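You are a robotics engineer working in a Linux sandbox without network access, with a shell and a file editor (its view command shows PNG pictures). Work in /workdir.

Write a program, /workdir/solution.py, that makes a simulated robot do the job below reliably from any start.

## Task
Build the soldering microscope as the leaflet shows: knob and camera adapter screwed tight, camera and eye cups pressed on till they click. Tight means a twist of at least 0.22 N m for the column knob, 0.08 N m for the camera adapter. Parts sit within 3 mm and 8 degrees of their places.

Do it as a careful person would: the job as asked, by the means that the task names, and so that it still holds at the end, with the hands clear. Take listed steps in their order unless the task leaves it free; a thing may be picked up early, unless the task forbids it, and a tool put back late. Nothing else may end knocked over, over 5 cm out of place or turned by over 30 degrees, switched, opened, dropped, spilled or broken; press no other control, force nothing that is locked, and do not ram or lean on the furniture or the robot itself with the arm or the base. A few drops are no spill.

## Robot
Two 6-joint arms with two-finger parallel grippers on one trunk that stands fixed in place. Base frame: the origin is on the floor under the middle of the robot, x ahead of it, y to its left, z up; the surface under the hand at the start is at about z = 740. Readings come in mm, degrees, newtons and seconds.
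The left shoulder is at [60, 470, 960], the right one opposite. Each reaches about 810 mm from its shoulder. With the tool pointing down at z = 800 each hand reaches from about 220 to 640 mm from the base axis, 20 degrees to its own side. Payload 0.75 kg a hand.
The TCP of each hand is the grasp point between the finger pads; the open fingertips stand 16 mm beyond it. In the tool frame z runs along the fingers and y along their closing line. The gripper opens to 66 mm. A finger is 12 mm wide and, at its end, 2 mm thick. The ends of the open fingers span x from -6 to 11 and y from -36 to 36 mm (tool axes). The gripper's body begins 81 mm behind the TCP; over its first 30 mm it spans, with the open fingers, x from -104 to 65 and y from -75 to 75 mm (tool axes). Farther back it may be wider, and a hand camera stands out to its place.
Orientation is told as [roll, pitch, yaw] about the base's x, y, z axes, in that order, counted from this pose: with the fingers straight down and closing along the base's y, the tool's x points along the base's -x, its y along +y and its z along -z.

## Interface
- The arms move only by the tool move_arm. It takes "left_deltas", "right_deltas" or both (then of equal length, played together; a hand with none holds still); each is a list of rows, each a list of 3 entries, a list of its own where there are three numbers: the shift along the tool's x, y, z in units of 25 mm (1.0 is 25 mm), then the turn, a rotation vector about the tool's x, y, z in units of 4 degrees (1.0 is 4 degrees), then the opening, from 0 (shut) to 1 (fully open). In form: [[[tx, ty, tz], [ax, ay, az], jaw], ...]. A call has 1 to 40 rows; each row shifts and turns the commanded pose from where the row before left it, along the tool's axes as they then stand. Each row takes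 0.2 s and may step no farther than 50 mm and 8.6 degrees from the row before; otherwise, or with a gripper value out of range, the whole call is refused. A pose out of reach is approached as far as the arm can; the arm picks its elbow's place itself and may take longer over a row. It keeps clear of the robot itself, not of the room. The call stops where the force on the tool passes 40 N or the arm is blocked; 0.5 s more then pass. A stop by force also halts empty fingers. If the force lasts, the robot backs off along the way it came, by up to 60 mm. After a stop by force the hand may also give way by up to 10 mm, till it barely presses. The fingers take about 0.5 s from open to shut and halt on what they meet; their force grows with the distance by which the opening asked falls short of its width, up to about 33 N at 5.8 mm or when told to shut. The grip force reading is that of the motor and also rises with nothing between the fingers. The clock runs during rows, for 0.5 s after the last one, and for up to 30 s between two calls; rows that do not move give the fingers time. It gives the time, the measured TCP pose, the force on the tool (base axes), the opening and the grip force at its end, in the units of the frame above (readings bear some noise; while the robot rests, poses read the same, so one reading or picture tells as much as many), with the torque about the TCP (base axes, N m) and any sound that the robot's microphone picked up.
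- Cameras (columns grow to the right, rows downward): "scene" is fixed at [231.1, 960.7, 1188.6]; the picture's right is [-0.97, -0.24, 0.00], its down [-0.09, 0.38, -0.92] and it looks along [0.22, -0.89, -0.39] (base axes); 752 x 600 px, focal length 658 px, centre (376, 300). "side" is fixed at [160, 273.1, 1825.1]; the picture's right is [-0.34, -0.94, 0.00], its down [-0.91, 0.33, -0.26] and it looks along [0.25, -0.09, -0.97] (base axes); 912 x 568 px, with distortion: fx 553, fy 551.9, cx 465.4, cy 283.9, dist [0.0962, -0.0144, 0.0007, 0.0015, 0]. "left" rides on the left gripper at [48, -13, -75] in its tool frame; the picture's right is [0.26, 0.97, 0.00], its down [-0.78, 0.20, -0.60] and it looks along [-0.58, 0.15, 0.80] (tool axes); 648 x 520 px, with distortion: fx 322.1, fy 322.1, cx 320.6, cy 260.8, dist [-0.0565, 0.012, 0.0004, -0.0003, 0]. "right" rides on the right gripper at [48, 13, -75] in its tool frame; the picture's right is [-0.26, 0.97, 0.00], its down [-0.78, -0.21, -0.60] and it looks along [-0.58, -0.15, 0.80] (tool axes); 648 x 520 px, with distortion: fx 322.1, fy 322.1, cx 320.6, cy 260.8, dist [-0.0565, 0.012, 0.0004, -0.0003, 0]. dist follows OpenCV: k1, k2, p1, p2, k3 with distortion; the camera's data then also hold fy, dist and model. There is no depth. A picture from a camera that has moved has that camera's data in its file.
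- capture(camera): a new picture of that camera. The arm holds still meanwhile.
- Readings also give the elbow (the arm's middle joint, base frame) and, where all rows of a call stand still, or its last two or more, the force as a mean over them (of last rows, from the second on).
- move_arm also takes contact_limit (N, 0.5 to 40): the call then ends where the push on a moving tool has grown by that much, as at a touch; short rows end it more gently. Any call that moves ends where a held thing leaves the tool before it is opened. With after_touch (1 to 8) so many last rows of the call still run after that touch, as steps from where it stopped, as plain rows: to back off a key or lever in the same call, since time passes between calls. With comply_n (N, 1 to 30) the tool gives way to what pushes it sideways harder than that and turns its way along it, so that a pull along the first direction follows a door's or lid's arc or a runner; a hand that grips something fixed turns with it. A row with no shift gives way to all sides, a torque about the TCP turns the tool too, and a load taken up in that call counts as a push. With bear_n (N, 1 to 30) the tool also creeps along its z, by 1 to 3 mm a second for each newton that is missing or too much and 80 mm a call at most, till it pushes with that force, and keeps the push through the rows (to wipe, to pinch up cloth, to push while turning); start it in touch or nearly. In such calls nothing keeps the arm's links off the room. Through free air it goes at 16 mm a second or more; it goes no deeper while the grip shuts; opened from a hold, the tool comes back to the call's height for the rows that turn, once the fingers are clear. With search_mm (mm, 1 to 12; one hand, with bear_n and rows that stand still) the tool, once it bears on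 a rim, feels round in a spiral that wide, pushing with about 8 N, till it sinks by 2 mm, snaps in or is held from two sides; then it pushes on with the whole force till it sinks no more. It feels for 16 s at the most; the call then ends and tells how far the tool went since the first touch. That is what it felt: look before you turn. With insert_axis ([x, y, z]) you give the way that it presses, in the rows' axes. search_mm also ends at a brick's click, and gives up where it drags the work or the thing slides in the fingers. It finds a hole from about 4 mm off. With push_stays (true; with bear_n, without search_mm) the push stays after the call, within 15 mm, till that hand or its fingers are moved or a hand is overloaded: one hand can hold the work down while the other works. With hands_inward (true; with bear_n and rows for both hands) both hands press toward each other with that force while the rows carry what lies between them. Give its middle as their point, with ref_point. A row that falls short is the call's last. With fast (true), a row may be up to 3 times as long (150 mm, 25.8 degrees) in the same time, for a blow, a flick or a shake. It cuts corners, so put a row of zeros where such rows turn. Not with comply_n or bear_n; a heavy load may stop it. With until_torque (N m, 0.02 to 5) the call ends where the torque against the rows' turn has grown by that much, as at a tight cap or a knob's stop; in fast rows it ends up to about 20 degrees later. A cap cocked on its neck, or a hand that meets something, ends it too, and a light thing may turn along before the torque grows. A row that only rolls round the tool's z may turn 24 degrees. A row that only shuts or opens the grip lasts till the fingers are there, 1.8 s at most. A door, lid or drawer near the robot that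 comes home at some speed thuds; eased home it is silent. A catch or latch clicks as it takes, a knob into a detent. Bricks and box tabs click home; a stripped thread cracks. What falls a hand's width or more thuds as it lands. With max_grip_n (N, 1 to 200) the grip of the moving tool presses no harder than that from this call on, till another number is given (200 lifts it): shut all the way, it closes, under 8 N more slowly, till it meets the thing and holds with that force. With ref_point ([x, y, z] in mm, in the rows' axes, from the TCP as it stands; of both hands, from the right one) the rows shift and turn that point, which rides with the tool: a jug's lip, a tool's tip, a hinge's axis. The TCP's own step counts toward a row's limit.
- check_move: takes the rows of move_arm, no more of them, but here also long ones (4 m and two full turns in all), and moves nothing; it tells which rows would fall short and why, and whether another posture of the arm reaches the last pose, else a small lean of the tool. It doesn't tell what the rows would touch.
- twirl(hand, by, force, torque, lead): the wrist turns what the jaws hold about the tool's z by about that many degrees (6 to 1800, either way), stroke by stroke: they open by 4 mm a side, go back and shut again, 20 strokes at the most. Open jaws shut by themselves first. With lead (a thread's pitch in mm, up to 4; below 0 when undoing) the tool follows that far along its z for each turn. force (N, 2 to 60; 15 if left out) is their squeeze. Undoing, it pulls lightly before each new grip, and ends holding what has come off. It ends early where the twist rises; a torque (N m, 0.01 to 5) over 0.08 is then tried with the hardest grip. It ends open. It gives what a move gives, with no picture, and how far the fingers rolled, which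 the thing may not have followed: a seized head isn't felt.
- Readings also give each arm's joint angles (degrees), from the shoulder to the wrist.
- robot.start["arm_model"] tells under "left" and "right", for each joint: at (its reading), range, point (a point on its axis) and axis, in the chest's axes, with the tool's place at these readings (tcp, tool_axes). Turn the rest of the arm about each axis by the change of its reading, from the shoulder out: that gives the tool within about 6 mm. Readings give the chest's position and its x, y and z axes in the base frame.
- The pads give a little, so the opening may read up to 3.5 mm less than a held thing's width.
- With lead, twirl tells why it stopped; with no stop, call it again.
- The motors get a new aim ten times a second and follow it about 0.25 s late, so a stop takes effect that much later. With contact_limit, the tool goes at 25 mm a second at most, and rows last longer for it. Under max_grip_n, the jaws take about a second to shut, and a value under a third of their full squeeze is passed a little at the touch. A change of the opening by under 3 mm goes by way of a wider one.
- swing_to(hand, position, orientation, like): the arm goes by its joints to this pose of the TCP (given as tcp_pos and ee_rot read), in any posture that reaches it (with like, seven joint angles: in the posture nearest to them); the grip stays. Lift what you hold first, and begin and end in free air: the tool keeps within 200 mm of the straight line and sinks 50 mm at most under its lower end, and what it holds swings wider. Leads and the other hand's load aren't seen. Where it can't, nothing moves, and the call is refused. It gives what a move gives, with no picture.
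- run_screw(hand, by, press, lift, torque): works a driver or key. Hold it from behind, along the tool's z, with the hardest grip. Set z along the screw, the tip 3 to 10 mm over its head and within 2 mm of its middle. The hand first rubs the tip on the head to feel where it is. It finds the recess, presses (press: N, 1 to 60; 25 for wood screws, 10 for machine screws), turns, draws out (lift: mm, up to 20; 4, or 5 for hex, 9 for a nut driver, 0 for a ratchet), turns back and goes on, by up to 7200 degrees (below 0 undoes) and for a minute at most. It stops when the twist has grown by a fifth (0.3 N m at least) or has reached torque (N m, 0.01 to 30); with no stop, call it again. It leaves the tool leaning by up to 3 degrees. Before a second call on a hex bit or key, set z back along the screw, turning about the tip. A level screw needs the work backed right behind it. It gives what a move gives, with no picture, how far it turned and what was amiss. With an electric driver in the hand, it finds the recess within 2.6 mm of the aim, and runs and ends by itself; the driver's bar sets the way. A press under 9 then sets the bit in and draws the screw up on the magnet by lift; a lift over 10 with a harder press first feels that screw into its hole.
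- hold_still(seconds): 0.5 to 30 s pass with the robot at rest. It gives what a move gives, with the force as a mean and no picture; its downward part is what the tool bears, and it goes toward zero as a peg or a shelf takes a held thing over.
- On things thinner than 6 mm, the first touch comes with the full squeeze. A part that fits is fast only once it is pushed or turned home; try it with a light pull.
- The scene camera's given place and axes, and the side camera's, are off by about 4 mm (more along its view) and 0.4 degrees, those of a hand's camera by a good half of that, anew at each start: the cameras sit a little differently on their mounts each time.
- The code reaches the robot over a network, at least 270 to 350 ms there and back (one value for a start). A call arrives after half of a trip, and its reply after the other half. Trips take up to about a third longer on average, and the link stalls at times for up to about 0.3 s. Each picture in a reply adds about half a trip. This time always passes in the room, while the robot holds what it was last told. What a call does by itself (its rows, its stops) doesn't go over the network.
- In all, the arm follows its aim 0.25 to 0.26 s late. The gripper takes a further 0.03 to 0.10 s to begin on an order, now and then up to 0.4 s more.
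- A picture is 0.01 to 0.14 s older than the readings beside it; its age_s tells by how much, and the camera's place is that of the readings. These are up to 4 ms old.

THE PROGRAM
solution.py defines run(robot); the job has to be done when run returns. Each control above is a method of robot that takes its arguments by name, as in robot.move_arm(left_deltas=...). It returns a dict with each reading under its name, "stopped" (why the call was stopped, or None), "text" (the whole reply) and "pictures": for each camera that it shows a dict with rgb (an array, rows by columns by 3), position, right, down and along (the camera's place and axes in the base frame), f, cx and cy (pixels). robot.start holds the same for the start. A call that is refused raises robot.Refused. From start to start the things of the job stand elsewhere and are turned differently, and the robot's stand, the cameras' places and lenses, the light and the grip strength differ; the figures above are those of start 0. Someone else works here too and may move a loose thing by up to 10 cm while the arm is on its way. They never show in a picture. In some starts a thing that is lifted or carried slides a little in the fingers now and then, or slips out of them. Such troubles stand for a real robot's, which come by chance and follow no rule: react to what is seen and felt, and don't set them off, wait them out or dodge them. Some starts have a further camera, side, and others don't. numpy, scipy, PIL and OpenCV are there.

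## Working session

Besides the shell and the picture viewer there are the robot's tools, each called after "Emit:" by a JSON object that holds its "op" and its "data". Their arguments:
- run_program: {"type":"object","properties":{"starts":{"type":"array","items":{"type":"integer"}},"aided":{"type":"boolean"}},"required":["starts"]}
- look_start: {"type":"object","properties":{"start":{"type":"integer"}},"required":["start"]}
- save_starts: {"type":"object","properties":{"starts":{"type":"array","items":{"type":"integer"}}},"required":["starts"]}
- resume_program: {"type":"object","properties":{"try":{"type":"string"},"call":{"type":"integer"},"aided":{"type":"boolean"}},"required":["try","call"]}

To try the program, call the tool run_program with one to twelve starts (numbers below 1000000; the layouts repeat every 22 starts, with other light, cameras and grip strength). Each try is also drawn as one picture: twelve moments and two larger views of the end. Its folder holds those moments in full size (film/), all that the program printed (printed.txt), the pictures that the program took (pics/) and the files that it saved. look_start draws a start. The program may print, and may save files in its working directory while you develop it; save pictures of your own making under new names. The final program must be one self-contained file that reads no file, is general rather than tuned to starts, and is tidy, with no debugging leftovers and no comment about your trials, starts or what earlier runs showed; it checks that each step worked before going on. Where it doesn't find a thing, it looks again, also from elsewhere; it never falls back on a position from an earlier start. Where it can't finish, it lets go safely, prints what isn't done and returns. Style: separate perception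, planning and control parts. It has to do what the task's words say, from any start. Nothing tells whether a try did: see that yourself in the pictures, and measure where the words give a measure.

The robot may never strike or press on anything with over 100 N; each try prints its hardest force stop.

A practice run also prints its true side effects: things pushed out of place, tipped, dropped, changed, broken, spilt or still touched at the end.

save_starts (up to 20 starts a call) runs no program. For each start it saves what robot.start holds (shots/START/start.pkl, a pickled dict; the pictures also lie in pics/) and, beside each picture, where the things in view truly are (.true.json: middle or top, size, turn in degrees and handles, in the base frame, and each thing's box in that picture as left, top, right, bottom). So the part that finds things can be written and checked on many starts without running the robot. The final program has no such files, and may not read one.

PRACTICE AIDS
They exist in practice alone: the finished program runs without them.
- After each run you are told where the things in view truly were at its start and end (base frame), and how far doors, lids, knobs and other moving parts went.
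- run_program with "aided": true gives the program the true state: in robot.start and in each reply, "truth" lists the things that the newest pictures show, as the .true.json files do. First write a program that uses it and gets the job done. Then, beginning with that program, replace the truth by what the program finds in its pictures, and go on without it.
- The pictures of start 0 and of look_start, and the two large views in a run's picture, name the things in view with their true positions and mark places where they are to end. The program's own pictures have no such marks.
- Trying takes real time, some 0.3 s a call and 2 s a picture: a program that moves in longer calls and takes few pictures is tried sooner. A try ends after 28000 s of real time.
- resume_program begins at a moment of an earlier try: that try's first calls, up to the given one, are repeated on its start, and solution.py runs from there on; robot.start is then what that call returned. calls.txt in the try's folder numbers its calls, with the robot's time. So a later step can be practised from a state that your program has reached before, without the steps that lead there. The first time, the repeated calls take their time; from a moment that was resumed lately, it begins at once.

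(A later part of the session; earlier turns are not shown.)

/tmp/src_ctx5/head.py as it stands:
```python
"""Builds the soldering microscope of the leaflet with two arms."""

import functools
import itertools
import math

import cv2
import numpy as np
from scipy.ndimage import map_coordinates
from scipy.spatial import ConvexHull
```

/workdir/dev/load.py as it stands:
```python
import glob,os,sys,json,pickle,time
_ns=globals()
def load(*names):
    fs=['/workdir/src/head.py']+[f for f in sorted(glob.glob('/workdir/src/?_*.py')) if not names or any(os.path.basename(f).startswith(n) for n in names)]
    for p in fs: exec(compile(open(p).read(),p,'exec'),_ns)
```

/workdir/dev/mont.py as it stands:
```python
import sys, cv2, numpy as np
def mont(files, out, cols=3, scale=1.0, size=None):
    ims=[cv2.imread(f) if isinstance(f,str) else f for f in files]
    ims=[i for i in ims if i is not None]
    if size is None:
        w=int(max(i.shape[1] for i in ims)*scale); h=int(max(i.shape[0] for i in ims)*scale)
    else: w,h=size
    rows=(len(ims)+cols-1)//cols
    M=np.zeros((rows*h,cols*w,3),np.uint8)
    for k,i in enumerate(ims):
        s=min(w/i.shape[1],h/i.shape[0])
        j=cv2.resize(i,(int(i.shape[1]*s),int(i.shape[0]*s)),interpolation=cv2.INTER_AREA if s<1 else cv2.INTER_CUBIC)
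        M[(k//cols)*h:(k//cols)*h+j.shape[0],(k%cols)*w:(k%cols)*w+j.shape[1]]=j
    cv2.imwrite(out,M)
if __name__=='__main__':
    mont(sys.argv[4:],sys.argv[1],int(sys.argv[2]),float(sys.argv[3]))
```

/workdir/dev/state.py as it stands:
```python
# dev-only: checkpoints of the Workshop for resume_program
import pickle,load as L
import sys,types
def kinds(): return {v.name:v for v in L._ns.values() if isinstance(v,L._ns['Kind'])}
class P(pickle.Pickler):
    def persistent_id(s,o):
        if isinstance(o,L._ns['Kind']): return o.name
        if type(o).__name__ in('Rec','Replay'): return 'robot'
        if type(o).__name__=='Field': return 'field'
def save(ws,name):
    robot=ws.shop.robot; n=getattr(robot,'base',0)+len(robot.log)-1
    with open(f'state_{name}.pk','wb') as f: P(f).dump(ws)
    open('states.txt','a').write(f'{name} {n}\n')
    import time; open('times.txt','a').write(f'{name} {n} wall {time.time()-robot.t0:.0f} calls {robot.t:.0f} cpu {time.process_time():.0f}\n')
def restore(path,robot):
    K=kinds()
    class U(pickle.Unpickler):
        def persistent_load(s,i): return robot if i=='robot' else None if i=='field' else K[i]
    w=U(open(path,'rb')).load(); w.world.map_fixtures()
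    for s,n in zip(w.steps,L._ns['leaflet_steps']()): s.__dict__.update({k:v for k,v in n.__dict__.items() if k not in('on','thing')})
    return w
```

```bash
cd /workdir; ls; wc -l src/*.py dev/c.py; cat solution.py
```

```text
dev
pics
runs
shots
solution.py
src
start0
view
   365 src/a_geometry.py
   273 src/b_models.py
   505 src/c_vision.py
   363 src/d_detect.py
   126 src/e_paths.py
   266 src/f_grasps.py
   195 src/g_control.py
   185 src/h_scene.py
    12 src/head.py
   275 src/i_job.py
    54 dev/c.py
  2619 total
import sys; sys.path.insert(0,'/workdir/dev')
from c import *
with_overlays()
def run(robot):
    b=Builder(Rec(robot)); b.ATTEMPTS=3; b.shop.take_stock(); checkpoint(b,'stock')
    try:
        for i,step in list(enumerate(b.steps))[5:]:
            b.do(step); checkpoint(b,f'{i}done')
    except Setback as e: note('GAVE UP',e)
    except SystemExit: pass
```

```bash
cd /workdir; cat src/head.py src/a_geometry.py src/b_models.py
```

```text
"""Builds the soldering microscope of the leaflet with two arms."""

import copy
import functools
import itertools
import math

import cv2
import numpy as np
from scipy.ndimage import map_coordinates
from scipy.sparse.csgraph import dijkstra
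from scipy.spatial import ConvexHull
# ======================================================================================
# Geometry: poses, solids and the arm's kinematics
# ======================================================================================

UP = np.array([0.0, 0.0, 1.0])


def rot_x(deg):
    c, s = math.cos(math.radians(deg)), math.sin(math.radians(deg))
    return np.array([[1, 0, 0], [0, c, -s], [0, s, c]])


def rot_y(deg):
    c, s = math.cos(math.radians(deg)), math.sin(math.radians(deg))
    return np.array([[c, 0, s], [0, 1, 0], [-s, 0, c]])


def rot_z(deg):
    c, s = math.cos(math.radians(deg)), math.sin(math.radians(deg))
    return np.array([[c, -s, 0], [s, c, 0], [0, 0, 1]])


def turns_about(axis, degrees):
    """Rotation matrices about one axis by many angles."""
    x, y, z = axis
    cross, angles = np.array([[0, -z, y], [z, 0, -x], [-y, x, 0]]), np.radians(degrees)[..., None, None]
    return np.eye(3) + np.sin(angles) * cross + (1 - np.cos(angles)) * (cross @ cross)


def rot_vec(vector):
    """Rotation matrix of a rotation vector in degrees."""
    return cv2.Rodrigues(np.radians(np.asarray(vector, float)))[0]


def vec_of(rotation):
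    """Rotation vector in degrees of a rotation matrix."""
    return np.degrees(cv2.Rodrigues(np.ascontiguousarray(rotation, float))[0].ravel())


def unit(v):
    v = np.asarray(v, float)
    return v / np.maximum(np.linalg.norm(v, axis=-1, keepdims=True), 1e-12)


def norm(v):
    return float(np.linalg.norm(v))


def angle_between(a, b):
    return math.degrees(math.acos(np.clip(unit(a) @ unit(b), -1, 1)))


def wrap(deg, period=360.0):
    return (deg + period / 2) % period - period / 2


def swing(a, b):
    """Smallest rotation that takes direction a to direction b."""
    axis = np.cross(a, b)
    if norm(axis) < 1e-9:
        axis = np.cross(a, [0.6, 0.8, 0.013])
    return rot_vec(unit(axis) * angle_between(a, b))


def pose(position=(0, 0, 0), rotation=None):
    T = np.eye(4)
    T[:3, 3] = position
    if rotation is not None:
        T[:3, :3] = rotation
    return T


def inverse(T):
    return pose(-T[:3, :3].T @ T[:3, 3], T[:3, :3].T)


def apply(T, points):
    return np.asarray(points, float) @ T[:3, :3].T + T[:3, 3]


def carried(poses, points):
    """Some points as each of many poses places them: (poses, points, 3)."""
    return np.c_[points, np.ones(len(points))].astype(np.float32) @ poses[:, :3].transpose(0, 2, 1).astype(np.float32)


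def shifted(T, offset):
    return pose(T[:3, 3] + offset, T[:3, :3])


def nudged(T, twist):
    """T shifted by twist[:3] (mm) and turned about its origin by twist[3:] (degrees), base axes."""
    return pose(T[:3, 3] + twist[:3], rot_vec(twist[3:6]) @ T[:3, :3])


def twist_between(A, B):
    """The twist that nudges pose A to pose B."""
    return np.r_[B[:3, 3] - A[:3, 3], vec_of(B[:3, :3] @ A[:3, :3].T)]


def turned_about(T, point, rotation):
    return pose(point + rotation @ (T[:3, 3] - point), rotation @ T[:3, :3])


def yaw_of(T):
    return math.degrees(math.atan2(T[1, 0] - T[0, 1], T[0, 0] + T[1, 1]))


def tube(r, z0, z1, colour, bore=0.0, at=(0, 0, 0), turn=None, top=None):
    """A cylinder or tube along z of a frame placed by `at` and `turn`."""
    frame = pose(at, turn) @ pose((0, 0, (z0 + z1) / 2))
    return [(False, frame, (r, bore, (z1 - z0) / 2), colour, top or colour)]


def box(x, y, z, colour, at=(0, 0, 0), turn=None, top=None):
    """A box that spans the ranges x, y and z of a frame placed by `at` and `turn`."""
    spans = np.array([x, y, z], float)
    frame = pose(at, turn) @ pose(spans.mean(1))
    return [(True, frame, np.abs(spans[:, 1] - spans[:, 0]) / 2, colour, top or colour)]


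def slab(x, y, z, r, colour, top=None):
    """A box whose upright edges are rounded."""
    pieces = box((x[0] + r, x[1] - r), y, z, colour, top=top)
    pieces += box(x, (y[0] + r, y[1] - r), z, colour, top=top)
    for cx in (x[0] + r, x[1] - r):
        for cy in (y[0] + r, y[1] - r):
            pieces += tube(r, z[0], z[1], colour, at=(cx, cy, 0), top=top)
    return pieces


class Solid:
    """A union of boxes and tubes, with the colours of their sides and tops."""

    def __init__(self, is_box, frames, sizes, sides, tops):
        self.is_box, self.frames, self.sizes = is_box, frames, sizes
        self.sides, self.tops = sides, tops
        self.half = np.where(is_box[:, None], sizes, sizes[:, [0, 0, 2]])
        self.reach = np.where(is_box, np.linalg.norm(sizes, axis=1), np.hypot(sizes[:, 0], sizes[:, 2]))

    @staticmethod
    def of(pieces):
        columns = list(zip(*pieces))
        return Solid(np.array(columns[0], bool), *(np.array(c, float) for c in columns[1:]))

    @staticmethod
    def union(solids):
        return Solid(*(np.concatenate(c) for c in zip(*(s.columns() for s in solids))))

    def columns(self):
        return self.is_box, self.frames, self.sizes, self.sides, self.tops

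    def __len__(self):
        return len(self.is_box)

    def placed(self, T):
        return Solid(self.is_box, T @ self.frames, self.sizes, self.sides, self.tops)

    def subset(self, keep):
        return Solid(*(c[keep] for c in self.columns()))

    def bounding_planes(self):
        """For each piece, the planes of the box round it."""
        normals = np.concatenate([self.frames[:, :3, :3], -self.frames[:, :3, :3]], 2).transpose(0, 2, 1)
        offsets = -np.einsum("mpi,mi->mp", normals, self.frames[:, :3, 3]) - np.tile(self.half, 2)
        return list(np.concatenate([normals, offsets[..., None]], 2))

    def local(self, points):
        """Points in the frame of each piece: (pieces, points, 3)."""
        return (points[None] - self.frames[:, None, :3, 3]) @ self.frames[:, :3, :3]

    def piece_distances(self, points):
        """Signed distance of each point from each piece: (pieces, points)."""
        p = np.abs(self.local(points))
        gap = p - self.sizes[:, None]
        round_ = ~self.is_box
        radius = np.hypot(p[round_, :, 0], p[round_, :, 1])
        bore = self.sizes[round_, 1:2]
        gap[round_, :, 0] = radius - self.sizes[round_, 0:1]
        gap[round_, :, 1] = np.where(bore > 0, bore - radius, -1e3)
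        outside = np.maximum(gap, 0)
        return np.sqrt(np.einsum("mnk,mnk->mn", outside, outside)) + np.minimum(gap.max(2), 0)

    def distance(self, points, limit=60.0):
        """Signed distance of each point from the solid, cut off at limit."""
        low, high = points.min(0), points.max(0)
        extent = np.einsum("mij,mj->mi", np.abs(self.frames[:, :3, :3]), self.half) + limit
        centres = self.frames[:, :3, 3]
        near = ((centres + extent > low) & (centres - extent < high)).all(1)
        if not near.any():
            return np.full(len(points), limit)
        return np.minimum(self.subset(near).piece_distances(points).min(0), limit)

    def cast(self, origin, rays):
        """First hit of unit rays: depth (inf for none), piece and outward normal."""
        count = len(rays)
        depth, piece, normal = np.full(count, np.inf), np.full(count, -1), np.zeros((count, 3))
        towards = self.frames[:, :3, 3] - origin
        ahead = towards @ rays.T
        miss = (towards ** 2).sum(1)[:, None] - ahead ** 2
        m, n = np.nonzero((miss < self.reach[:, None] ** 2) & (ahead > -self.reach[:, None]))
        if not len(m):
            return depth, piece, normal
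        axes = self.frames[m, :3, :3]
        o = np.einsum("mi,mij->mj", -towards, self.frames[:, :3, :3])[m]
        d = np.einsum("ni,nij->nj", rays[n], axes)
        d[np.abs(d) < 1e-9] = 1e-9
        size, is_box = self.sizes[m], self.is_box[m]
        margin = size / np.abs(d)
        enter, leave = -o / d - margin, -o / d + margin
        a = d[:, 0] ** 2 + d[:, 1] ** 2
        middle = -(o[:, 0] * d[:, 0] + o[:, 1] * d[:, 1]) / a
        closest = o[:, 0] ** 2 + o[:, 1] ** 2 - a * middle ** 2
        outer = np.sqrt(np.maximum(size[:, 0] ** 2 - closest, 0) / a)
        inner = np.sqrt(np.maximum(size[:, 1] ** 2 - closest, 0) / a)
        enter[~is_box, :2] = (middle - outer)[~is_box, None]
        leave[~is_box, :2] = (middle + outer)[~is_box, None]
        face, t = enter.argmax(1), enter.max(1)
        in_bore = ~is_box & (np.abs(t - middle) < inner)
        t = np.where(in_bore, middle + inner, t)
        hit = np.nonzero((t < leave.min(1)) & (t > 1.0))[0]
        hit = hit[np.argsort(-t[hit])]
        chosen = np.full(count, -1)
        chosen[n[hit]] = hit
        seen = chosen >= 0
        k = chosen[seen]
        local = -np.sign(d[k]) * np.eye(3)[face[k]]
        curved = ~is_box[k] & ((face[k] < 2) | in_bore[k])
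        radial = unit((o[k] + d[k] * t[k, None]) * [1, 1, 0]) * np.where(in_bore[k], -1, 1)[:, None]
        local[curved] = radial[curved]
        depth[seen], piece[seen] = t[k], m[k]
        normal[seen] = np.einsum("nij,nj->ni", axes[k], local)
        return depth, piece, normal

    def outline(self, eye, spacings):
        """Points on the edges and, seen from eye, on the contours: piece, scaled place, tangent."""
        pieces, places, tangents = [], [], []

        def add(index, place, tangent):
            pieces.append(np.full(len(place), index))
            places.append(place)
            tangents.append(np.broadcast_to(tangent, place.shape))

        def along(half, spacing):
            count = int(np.clip(2 * half / spacing, 1, 60))
            return (np.arange(count) + 0.5) / count * 2 - 1

        eyes = self.local(np.asarray(eye)[None])[:, 0]
        for index, (is_box, size, spacing) in enumerate(zip(self.is_box, self.sizes, spacings)):
            if is_box:
                for axis in range(3):
                    if size[axis] < spacing / 2:
                        continue
                    run = along(size[axis], spacing)
                    place = np.empty((4, len(run), 3))
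                    place[:, :, axis] = run
                    place[:, :, (axis + 1) % 3] = [[1], [1], [-1], [-1]]
                    place[:, :, (axis + 2) % 3] = [[1], [-1], [1], [-1]]
                    add(index, place.reshape(-1, 3), np.eye(3)[axis])
                continue
            for share in (1.0, size[1] / size[0])[:1 + int(size[1] > 0)]:
                count = int(np.clip(2 * math.pi * size[0] * share / spacing, 10, 72))
                turn = np.arange(count) * (2 * math.pi / count)
                c, s = np.cos(turn), np.sin(turn)
                for end in (1.0, -1.0) if size[2] > 0.3 else (1.0,):
                    add(index, np.stack([c * share, s * share, 0 * c + end], 1), np.stack([-s, c, 0 * c], 1))
            distance = math.hypot(*eyes[index, :2])
            if distance > size[0] and size[2] > spacing / 3:
                run = along(size[2], spacing)
                for sign in (1, -1):
                    turn = math.atan2(eyes[index, 1], eyes[index, 0]) + sign * math.acos(size[0] / distance)
                    add(index, np.stack([0 * run + math.cos(turn), 0 * run + math.sin(turn), run], 1), UP)
        return np.concatenate(pieces), np.concatenate(places), np.concatenate(tangents)

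    def points_at(self, piece, place):
        frames = self.frames[piece]
        return np.einsum("nij,nj->ni", frames[:, :3, :3], place * self.half[piece]) + frames[:, :3, 3]

    def skin(self, spacing):
        """Points spread over the edges and flanks of the solid."""
        points = [self.points_at(*self.outline(eye, [spacing] * len(self))[:2])
                  for eye in ([900, 0, 0], [0, 900, 0], [640, 640, 0], [640, -640, 0])]
        points = np.concatenate(points)
        points = points[self.distance(points) > -0.3]
        return points[np.unique(np.round(points / (0.7 * spacing)), axis=0, return_index=True)[1]]


class Field:
    """The distance from solids, up to 25 mm, on a grid, for rating many poses at once."""

    def __init__(self, low, high, cell):
        self.low, self.cell = np.array(low, np.float32), cell
        self.grid = np.full(np.ceil((high - self.low) / cell).astype(int), 125, np.int8)

    def plus(self, solid):
        """This field with a further solid in it."""
        field = copy.deepcopy(self)
        extents = np.einsum("mij,mj->mi", np.abs(solid.frames[:, :3, :3]), solid.half) + 25
        for index, (centre, extent) in enumerate(zip(solid.frames[:, :3, 3], extents)):
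            first, last = (np.clip(np.ceil((centre + sign * extent - self.low) / self.cell), 0, self.grid.shape).astype(int)
                           for sign in (-1, 1))
            for x in range(first[0], last[0], 16):
                window = np.s_[x:min(x + 16, last[0]), first[1]:last[1], first[2]:last[2]]
                cells = np.mgrid[window]
                distances = solid.subset([index]).piece_distances(cells.reshape(3, -1).T * self.cell + self.low)
                field.grid[window] = np.clip(np.rint(5 * distances.reshape(cells.shape[1:])), -100, field.grid[window])
        return field

    def coarse(self, points):
        cells = ((points - self.low) / self.cell + 0.5).astype(np.int32)
        return self.grid.take(np.ravel_multi_index(np.moveaxis(cells, -1, 0), self.grid.shape, mode="clip")) / np.float32(5)

    def fine(self, points):
        cells = np.moveaxis((points - self.low) / self.cell, -1, 0)
        return map_coordinates(self.grid, cells, np.float32, order=1, mode="nearest") / 5


HANDS = ("left", "right")
SIDE = {"left": 1.0, "right": -1.0}
OTHER = {"left": "right", "right": "left"}
TOOL_DOWN = np.diag([-1.0, 1.0, -1.0])
UPPER_ARM, FOREARM, WRIST_TO_TCP = np.array([60.0, 0.0, 300.0]), 300.0, 199.7
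JOINT_LOW = np.array([-175.0, -104.0, 2.0, -175.0, -105.0, -175.0])
JOINT_HIGH = np.array([175.0, 70.0, 178.0, 175.0, 126.0, 175.0])


def shoulder(hand):
    return np.array([60.0, 470.0 * SIDE[hand], 960.0])


def chain(hand, q):
    """Tool pose, a point on each joint's axis and each axis, for one set of joint angles or many."""
    about_z, about_y = turns_about(-SIDE[hand] * UP, q[..., [0, 3, 5]]), turns_about((0, 1, 0), q[..., [1, 2, 4]])
    base = about_z[..., 0, :, :]
    upper = base @ about_y[..., 0, :, :]
    fore = upper @ about_y[..., 1, :, :]
    rolled = fore @ about_z[..., 1, :, :]
    T = np.tile(np.eye(4), q.shape[:-1] + (1, 1))
    T[..., :3, :3] = rolled @ about_y[..., 2, :, :] @ about_z[..., 2, :, :]
    elbow = shoulder(hand) + upper @ UPPER_ARM
    root, wrist = shoulder(hand) + 0 * elbow, elbow + fore[..., 2] * FOREARM
    T[..., :3, 3] = wrist + T[..., :3, 2] * WRIST_TO_TCP
    axes = np.stack([base[..., 2], base[..., 1], base[..., 1], fore[..., 2], rolled[..., 1], T[..., :3, 2]], -2)
    axes[..., [0, 3, 5], :] *= -SIDE[hand]
    return T, np.stack([root, root, elbow, wrist, wrist, wrist], -2), axes
< truncated lines 357-374 >
...[..., 1, :3] - sa * T[..., 0, :3]
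    under, along = cp * outward - sp * T[..., 2, :3], sp * outward + cp * T[..., 2, :3]
    return np.degrees(np.stack([s * azimuth, lift, pitch - lift, s * np.arctan2(across[..., 2], under[..., 2]),
                                np.arccos(np.clip(along[..., 2], -1, 1)), s * np.arctan2(along[..., 1], -along[..., 0])], -1))
# ======================================================================================
# Models: the kit, the robot's hand and the known world (mm; a part's z is its axis)
# ======================================================================================

MIRROR = (math.nan,) * 3
BLACK, WHITE, GREEN, WOOD = (62, 62, 68), (228, 228, 228), (79, 150, 127), (175, 169, 156)
BLUE, YELLOW, RED, BRASS = (50, 125, 215), (205, 160, 40), (200, 75, 65), (170, 140, 50)
BROWN, GLASS, NAVY, GREY = (100, 75, 50), (45, 47, 55), (55, 70, 130), (95, 95, 95)
TABLE_Z, MAT_X, MAT_Y, MAT_TOP = 740.0, (-163.0, 157.0), 400.0, 9.0
BENCH_X, BENCH_Y, BASE_X, BASE_Y = (-208.0, 590.0), 595.0, (-87.5, 131.3), 84.3
BASE_TOP, COLUMN_X, WASHER_PROPS = 27.2, 98.0, 7.0


def disc(r, z, colour, x=0.0):
    return tube(r, z, z + 0.05, colour, at=(x, 0, 0))


def drum(r, z0, z1, colour, bevels, **place):
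    """A cylinder whose lower and upper rim are bevelled."""
    pieces = tube(r, z0 + bevels[0], z1 - bevels[1], colour, **place)
    for bevel, span in zip(bevels, ((z0, z0 + bevels[0] + 1), (z1 - bevels[1] - 1, z1))):
        pieces += tube(r - bevel, *span, colour, **place) if bevel else []
    return pieces


class Kind:
    """A kind of thing: its shape, the turn after which it looks alike, and whether it fits upside down too."""

    def __init__(self, name, pieces, period=0.0, reversible=False):
        self.name, self.solid, self.period, self.reversible = name, Solid.of(pieces), period, reversible
        self.skin = self.solid.skin(5.0)
        self.middle = (self.skin.min(0) + self.skin.max(0)) / 2
        self.radius = float(np.linalg.norm(self.skin - self.middle, axis=1).max())
        a, b, c = self.solid.sizes.T
        volumes = np.where(self.solid.is_box, 4 * a * b, math.pi * (a * a - b * b)) * c
        self.centre, self.weight = volumes @ self.solid.frames[:, :3, 3] / volumes.sum(), 2e-5 * volumes.sum()

    @property
    def is_round(self):
        return self.period == 0

    def difference(self, a, b):
        """How far apart, at most, two poses put the points of the thing."""
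        return np.linalg.norm(apply(a, self.skin) - apply(b, self.skin), axis=1).max()

    def rests(self):
        """The rotations in which the thing rests on a level surface, the upright one first."""
        points, downs = self.solid.skin(2.0) - self.centre, [-UP]
        hull = ConvexHull(points)
        points, facets = points[hull.vertices], hull.equations
        ring = np.array([rot_z(turn) @ rot_y(9) @ UP for turn in range(0, 360, 30)])
        for facet in facets[np.argsort(-facets[:, 3])]:
            down = facet[:3]
            if (points @ swing(UP, down) @ ring.T).max(0).min() > -facet[3] + (-0.1 if self.is_round else 0.2):
                if self.is_round:
                    down = np.array([math.hypot(*down[:2]), 0, down[2]])
                down = -np.abs(down) if self.reversible else down
                if min(angle_between(down, other) for other in downs) > 35:
                    downs.append(down)
        return [np.eye(3)] + [swing(down, -UP) for down in downs[1:]]


def stand_pieces():
    outline, column = (BASE_X, (-BASE_Y, BASE_Y)), (COLUMN_X, 0, 0)
    pieces = slab(*outline, (MAT_TOP, 23), 17.6, BLACK) + slab(*outline, (23, BASE_TOP), 17.6, WHITE)
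    pieces += box((-28.5, 28.5), (-50.5, 50.5), (BASE_TOP - 0.1, BASE_TOP + 0.02), BLACK)
    for side in (1, -1):
        pieces += tube(4, BASE_TOP, BASE_TOP + 14, MIRROR, at=(0, 69 * side, 0))
        pieces += tube(2.5, BASE_TOP, BASE_TOP + 8, MIRROR, at=(42, 34 * side, 0))
    pieces += tube(24, BASE_TOP, 33.7, BLACK, at=column) + tube(17, 33.7, 119.4, MIRROR, at=column)
    return pieces + tube(12, 119.4, 212, MIRROR, at=column) + tube(4, 212, 220, MIRROR, at=column)


def focus_arm_pieces():
    pieces = tube(36.9, 0.3, 17.2, WHITE, 25.3) + tube(20.9, 0, 43.4, WHITE, 12.7, at=(COLUMN_X, 0, 0))
    pieces += box((44.6, 80.7), (-18.6, 18.6), (1.6, 38.4), WHITE) + box((28, 50), (-15.9, 15.9), (1.4, 16.7), WHITE)
    for roll in (90, -90):
        pieces += drum(17.8, 27.3, 43.9, BLACK, (0, 1.2), at=(63.1, 0, 20.7), turn=rot_x(roll))
    return pieces


def head_pieces():
    pieces = slab((-32.7, 25.2), (-51.9, 51.9), (8.7, 31.6), 10.2, WHITE) + tube(24.7, 0, 8.7, BLACK, 20.6)
    pieces += tube(11.2, 31.6, 36.8, MIRROR, at=(8.3, 0, 0)) + disc(7.9, 36.8, GLASS, 8.3)
    for side in (1, -1):
        pieces += tube(14.9, -8, 29.1, BLACK, 11.9, at=(-20.4, 33 * side, 31.6), turn=rot_y(-30))
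    return pieces


MAT = Kind("mat", slab(MAT_X, (-MAT_Y, MAT_Y), (0, MAT_TOP), 8, BROWN, GREEN), period=360)
STAND = Kind("stand", stand_pieces(), period=360)
MAT_WITH_STAND = Kind("mat with stand", slab(MAT_X, (-MAT_Y, MAT_Y), (0, MAT_TOP), 8, BROWN, GREEN) + stand_pieces())
LEAFLET = Kind("leaflet", box((0, 4), (-212, 212), (0, 305), WHITE, turn=rot_y(30))
               + box((0, 180), (-212, 212), (-4, -1), WHITE), period=360)
PLATE = Kind("stage plate", box((-28, 28), (-50, 50), (0, 9), BLUE), period=180, reversible=True)
CLIP = Kind("stage clip", tube(7, 0, 10, MIRROR, 3) + tube(7.9, 9.7, 15.3, MIRROR, top=GREY) + tube(6.9, 14, 16.3, MIRROR)
            + box((-46.1, -4), (-4.4, 4.4), (5.6, 6.4), MIRROR), period=360)
LAMP_HEAD = {"at": (3.2, 0, 50.4), "turn": rot_y(118.4)}
LAMP = Kind("spot lamp", tube(12.8, 0, 15.6, BLACK, 4.6) + tube(8.9, 15.6, 43.6, YELLOW)
            + drum(9.9, -15.6, 14.8, YELLOW, (2, 1), **LAMP_HEAD) + tube(8.5, 14.8, 14.85, MIRROR, **LAMP_HEAD), period=360)
RING_LIGHT = Kind("ring light", tube(42, 0.5, 15.4, BLACK, 23.9) + tube(19.9, 0, 23.6, BLACK, 12.7, at=(COLUMN_X, 0, 0))
                  + box((36, 83), (-13.7, 13.7), (0.5, 11.5), BLACK) + disc(5.1, 11.5, RED, 60.6), period=360)
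LENS = Kind("guard lens", tube(22.7, 0, 10.1, BLACK) + tube(27.9, 10.1, 18.7, RED) + disc(20.9, 18.8, GLASS)
            + disc(9.3, 18.85, NAVY))
SLEEVE = Kind("spacer sleeve", tube(17.9, 0, 21.5, BRASS, 13), reversible=True)
FOCUS_ARM = Kind("focus arm", focus_arm_pieces(), period=360)
WASHER = Kind("column washer", tube(18.8, 0, 3.5, BLACK, 13.1), reversible=True)
KNOB = Kind("column knob", tube(17.7, 0, 10.1, BLACK) + drum(19.8, 10.1, 23.9, BLACK, (0, 1.9)))
ZOOM = Kind("zoom body", tube(24.4, 0, 32.3, BLACK) + tube(28.9, 32.3, 69.8, WHITE) + drum(19.8, 69.8, 78, MIRROR, (0, 1.2))
            + disc(14.8, 78, GLASS) + disc(6.7, 78.05, NAVY))
HEAD = Kind("prism head", head_pieces(), period=360)
ADAPTER = Kind("camera adapter", tube(15.5, 0, 6, MIRROR, 12) + drum(15.6, 6, 32.1, MIRROR, (0, 0.7)) + disc(12, 5.9, GLASS)
               + tube(11.5, 32.1, 37.9, BLACK) + disc(3.6, 37.9, NAVY))
CAMERA = Kind("camera", tube(16.9, 0, 7.5, BLACK, 12.2) + disc(12.2, 6.9, BLACK) + drum(22, 7, 33, BLUE, (1.5, 1.2))
              + sum((tube(22.04, z - 0.6, z + 0.6, BLACK, 21) for z in (20.2, 24.2, 28.2)), []))
EYEPIECE = Kind("eyepiece", tube(11.4, 0, 22, MIRROR) + tube(14.8, 22, 43.8, BLACK) + tube(14.85, 35.8, 38.2, YELLOW, 14)
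                + drum(11.7, 43.8, 49.2, BLACK, (0, 1)) + disc(4.2, 49.2, NAVY))
CUP = Kind("eye cup", tube(17, 0, 12.9, BLACK, 12.2), reversible=True)
KIT = (PLATE, CLIP, CLIP, LAMP, LAMP, RING_LIGHT, LENS, SLEEVE, FOCUS_ARM, WASHER, KNOB, ZOOM, HEAD, ADAPTER,
       CAMERA, EYEPIECE, EYEPIECE, CUP, CUP)
TABLE = Solid.of(box((190, 1300), (-1200, 1200), (TABLE_Z - 40, TABLE_Z), WOOD))
TRUNK = Solid.of(box((-300, 195), (-610, 610), (760, 836), BLACK) + tube(60, 836, 990, BLACK, at=(60, 470, 0))
                 + tube(60, 836, 990, BLACK, at=(60, -470, 0)))


def corners(x, y, z):
    return np.array(list(itertools.product(x, y, z)), float)


def hull_points(vertices, spacing):
    """Points spread over the convex hull of some vertices, the vertices included."""
    points = []
    for a, b, c in vertices[ConvexHull(vertices).simplices]:
        count = math.ceil(2 * max(norm(a - b), norm(b - c), norm(c - a)) / spacing)
        points += [a + (b - a) * i / count + (c - a) * j / count for i in range(count + 1) for j in range(count + 1 - i)]
    points = np.array(points)
    return np.r_[vertices, points[np.unique(np.round(points / spacing), axis=0, return_index=True)[1]]]


FULL_OPENING = 66.0
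TIP_FRONT, TIP_BACK = np.array([8.38, 0.55, 17.5]), np.array([-1.59, 0.13, 16.46])
BACK_EDGE, FRONT_EDGE = np.array([-23.06, 5.91, -45.0]), np.array([16.91, 19.07, -25.0])
FINGER_HULLS = (
    np.array([TIP_FRONT, TIP_BACK, (8.4, 2, 15.5), (-1.6, 2, 15), (-25, 6, -50), (-25, 25, -50), (19, 5, -34),
              (19, 23, -34), (-22, 7, -58), (-22, 25, -58), (19, 7, -58), (19, 25, -58)]),
    np.array([(x, y, z) for y in (6, 26.5) for x, z in ((18, -34), (28, -43), (31, -49), (30, -56), (24, -62), (0, -58))]),
    corners((-17, 24), (7, 33), (-98, -59)))
BODY_BOXES = (((-30, 31), (-75, 75), (-104, -96)), ((-28, 28), (-31, 31), (-145, -104)),
              ((-106, -28), (-23, 23), (-142, -97)), ((30, 66), (-24, 24), (-96, -72)))
FINGER_SKIN = np.concatenate([hull_points(h, s) for h, s in zip(FINGER_HULLS, (5.0, 10.0, 14.0))])
BODY_SKIN = np.concatenate([hull_points(corners(*spans), 16.0) for spans in BODY_BOXES])
FINGER_PLANES = [np.unique(ConvexHull(h).equations.round(5), axis=0) for h in FINGER_HULLS]
LINK_RADIUS = 38.0
WRIST_SKIN = np.array([rot_z(turn) @ (LINK_RADIUS, 0, z) for turn in range(0, 360, 45) for z in (-160, -185, -210)])


def both_fingers(points, opening):
    """Points of the finger on the +y side, given from its pad, for both fingers in the tool frame."""
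    points = points + [0, opening / 2, 0]
    return np.r_[points, points * [1, -1, 1]]


def finger_blockers(tool, opening):
    """The fingers as convex bodies, each a set of planes in the base frame."""
    bodies = []
    for planes, side in itertools.product(FINGER_PLANES, (1, -1)):
        normals = (planes[:, :3] * [1, side, 1]) @ tool[:3, :3].T
        bodies.append(np.c_[normals, planes[:, 3] - planes[:, 1] * opening / 2 - normals @ tool[:3, 3]])
    return bodies


def link_skin(joints, axes):
    """Points on the outside of the upper arm and the forearm, from the chains of many postures."""
    skins = []
    for first, shares in ((1, np.linspace(0.7, 1, 3)), (2, np.linspace(0.1, 1, 12))):
        a, b, across = joints[:, first, None], joints[:, first + 1, None], axes[:, first, None]
        under = np.cross(unit(b - a), across)
        skins += [a + (b - a) * shares[:, None] + LINK_RADIUS * (c * across + s * under)
                  for c, s in ((1, 0), (-1, 0), (0, 1), (0, -1), (0.7, 0.7), (-0.7, 0.7), (0.7, -0.7), (-0.7, -0.7))]
    return np.concatenate(skins, 1).astype(np.float32)


def arm_solid(hand, q, tool, opening):
    """An arm at the joint angles q with its hand at a pose; the first two pieces enclose the fingers."""
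    _, elbow, wrist = chain(hand, q)[1][1:4]
    reach = opening / 2 + 33
    fingers = ((-25, 31), (-reach, reach), (-98, -30)), ((-14, 17), (10 - reach, reach - 10), (-30, 18))
    hand_ = [box(*spans, BLACK) for spans in fingers + BODY_BOXES]
    links = [tube(LINK_RADIUS, -LINK_RADIUS, norm(b - a) + past, BLACK, at=a, turn=swing(UP, b - a))
             for a, b, past in ((shoulder(hand), elbow, LINK_RADIUS), (elbow, wrist, LINK_RADIUS), (wrist, apply(tool, -140 * UP), 0))]
    return Solid.union([Solid.of(sum(hand_, [])).placed(tool), Solid.of(sum(links, []))])


def nominal_mount(hand):
    """Pose of a hand's camera in the tool frame, by design."""
    s = SIDE[hand]
    u, _, vt = np.linalg.svd(np.array([[0.256 * s, 0.9667, 0], [-0.7757, 0.2053 * s, -0.5968],
                                       [-0.5769, 0.153 * s, 0.8024]]).T)
    return pose((47.7, -12.7 * s, -75.0), u @ vt)


def spread(shift, turn):
    """Covariance of a twist from the standard deviations of its shifts and turns."""
    return np.diag(np.r_[np.broadcast_to(shift, 3), np.broadcast_to(turn, 3)] ** 2.0 + 1e-8)


def moved_cov(cov, frame, point):
    """The covariance of a twist in a frame, as that of a twist about a point in base axes."""
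    change = np.kron(np.eye(2), frame[:3, :3])
    change[:3, 3:] = np.radians(np.cross(frame[:3, :3].T, point - frame[:3, 3])).T
    return change @ cov @ change.T


def ground_height(x, y):
    """Height of the bench, the mat or the stand's base at places in the mat's frame."""
    on_mat = (x > MAT_X[0]) & (x < MAT_X[1]) & (np.abs(y) < MAT_Y)
    return np.where((x > BASE_X[0]) & (x < BASE_X[1]) & (np.abs(y) < BASE_Y), BASE_TOP, MAT_TOP * on_mat)


class Thing:
    """A thing in the room; cov is that of a twist about its middle, None if its pose is certain."""

    def __init__(self, kind, where=None, cov=None):
        self.kind, self.pose, self.cov = kind, where, cov
        self.seated, self.shunned = False, []

    @property
    def solid(self):
        return self.kind.solid.placed(self.pose)

    @property
    def middle(self):
        return apply(self.pose, self.kind.middle)

    def nudge(self, twist):
        self.pose = shifted(turned_about(self.pose, self.middle, rot_vec(twist[3:])), twist[:3])


def is_level(thing, mat):
    """Whether a thing stands upright or upside down, all of it on one level."""
    x, y, _ = apply(inverse(mat) @ thing.pose, thing.kind.skin).T
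    return abs(thing.pose[2, 2]) > 0.999 and np.ptp(ground_height(x, y)) == 0


class World:
    """What is known about the table and the things on it."""

    def __init__(self):
        self.mat, self.stand, self.leaflet = Thing(MAT), Thing(STAND), Thing(LEAFLET)
        self.parts = [Thing(kind) for kind in KIT]
        self.clutter, self.fixtures = [], None

    def things(self):
        return [t for t in [self.mat, self.stand, self.leaflet] + self.parts if t.pose is not None]

    def solids(self, without=()):
        return [TABLE, TRUNK] + [t.solid for t in self.things() if t not in without]

    def obstacles(self, without=()):
        return Solid.union(self.solids(without) + self.clutter)

    def loosen(self, thing, shift=2.0):
        """Lets a loose thing's pose be fitted anew, as far as what it rests on allows."""
        level = is_level(thing, self.mat.pose)
        thing.cov = spread((shift, shift, 0.3), (0.3, 0.3, 1.5 * shift)) if level else spread((shift, shift, 0.7 * shift), 1.5 * shift)

    def map_fixtures(self):
        self.fixtures = Field((130, -720, TABLE_Z - 8), (820, 720, TABLE_Z + 600), 4.0).plus(self.obstacles(self.parts))

    def field(self, without=(), further=()):
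        solids = [t.solid for t in self.parts if t.pose is not None and t not in without] + list(further)
        return self.fixtures.plus(Solid.union(solids)) if solids else self.fixtures
```

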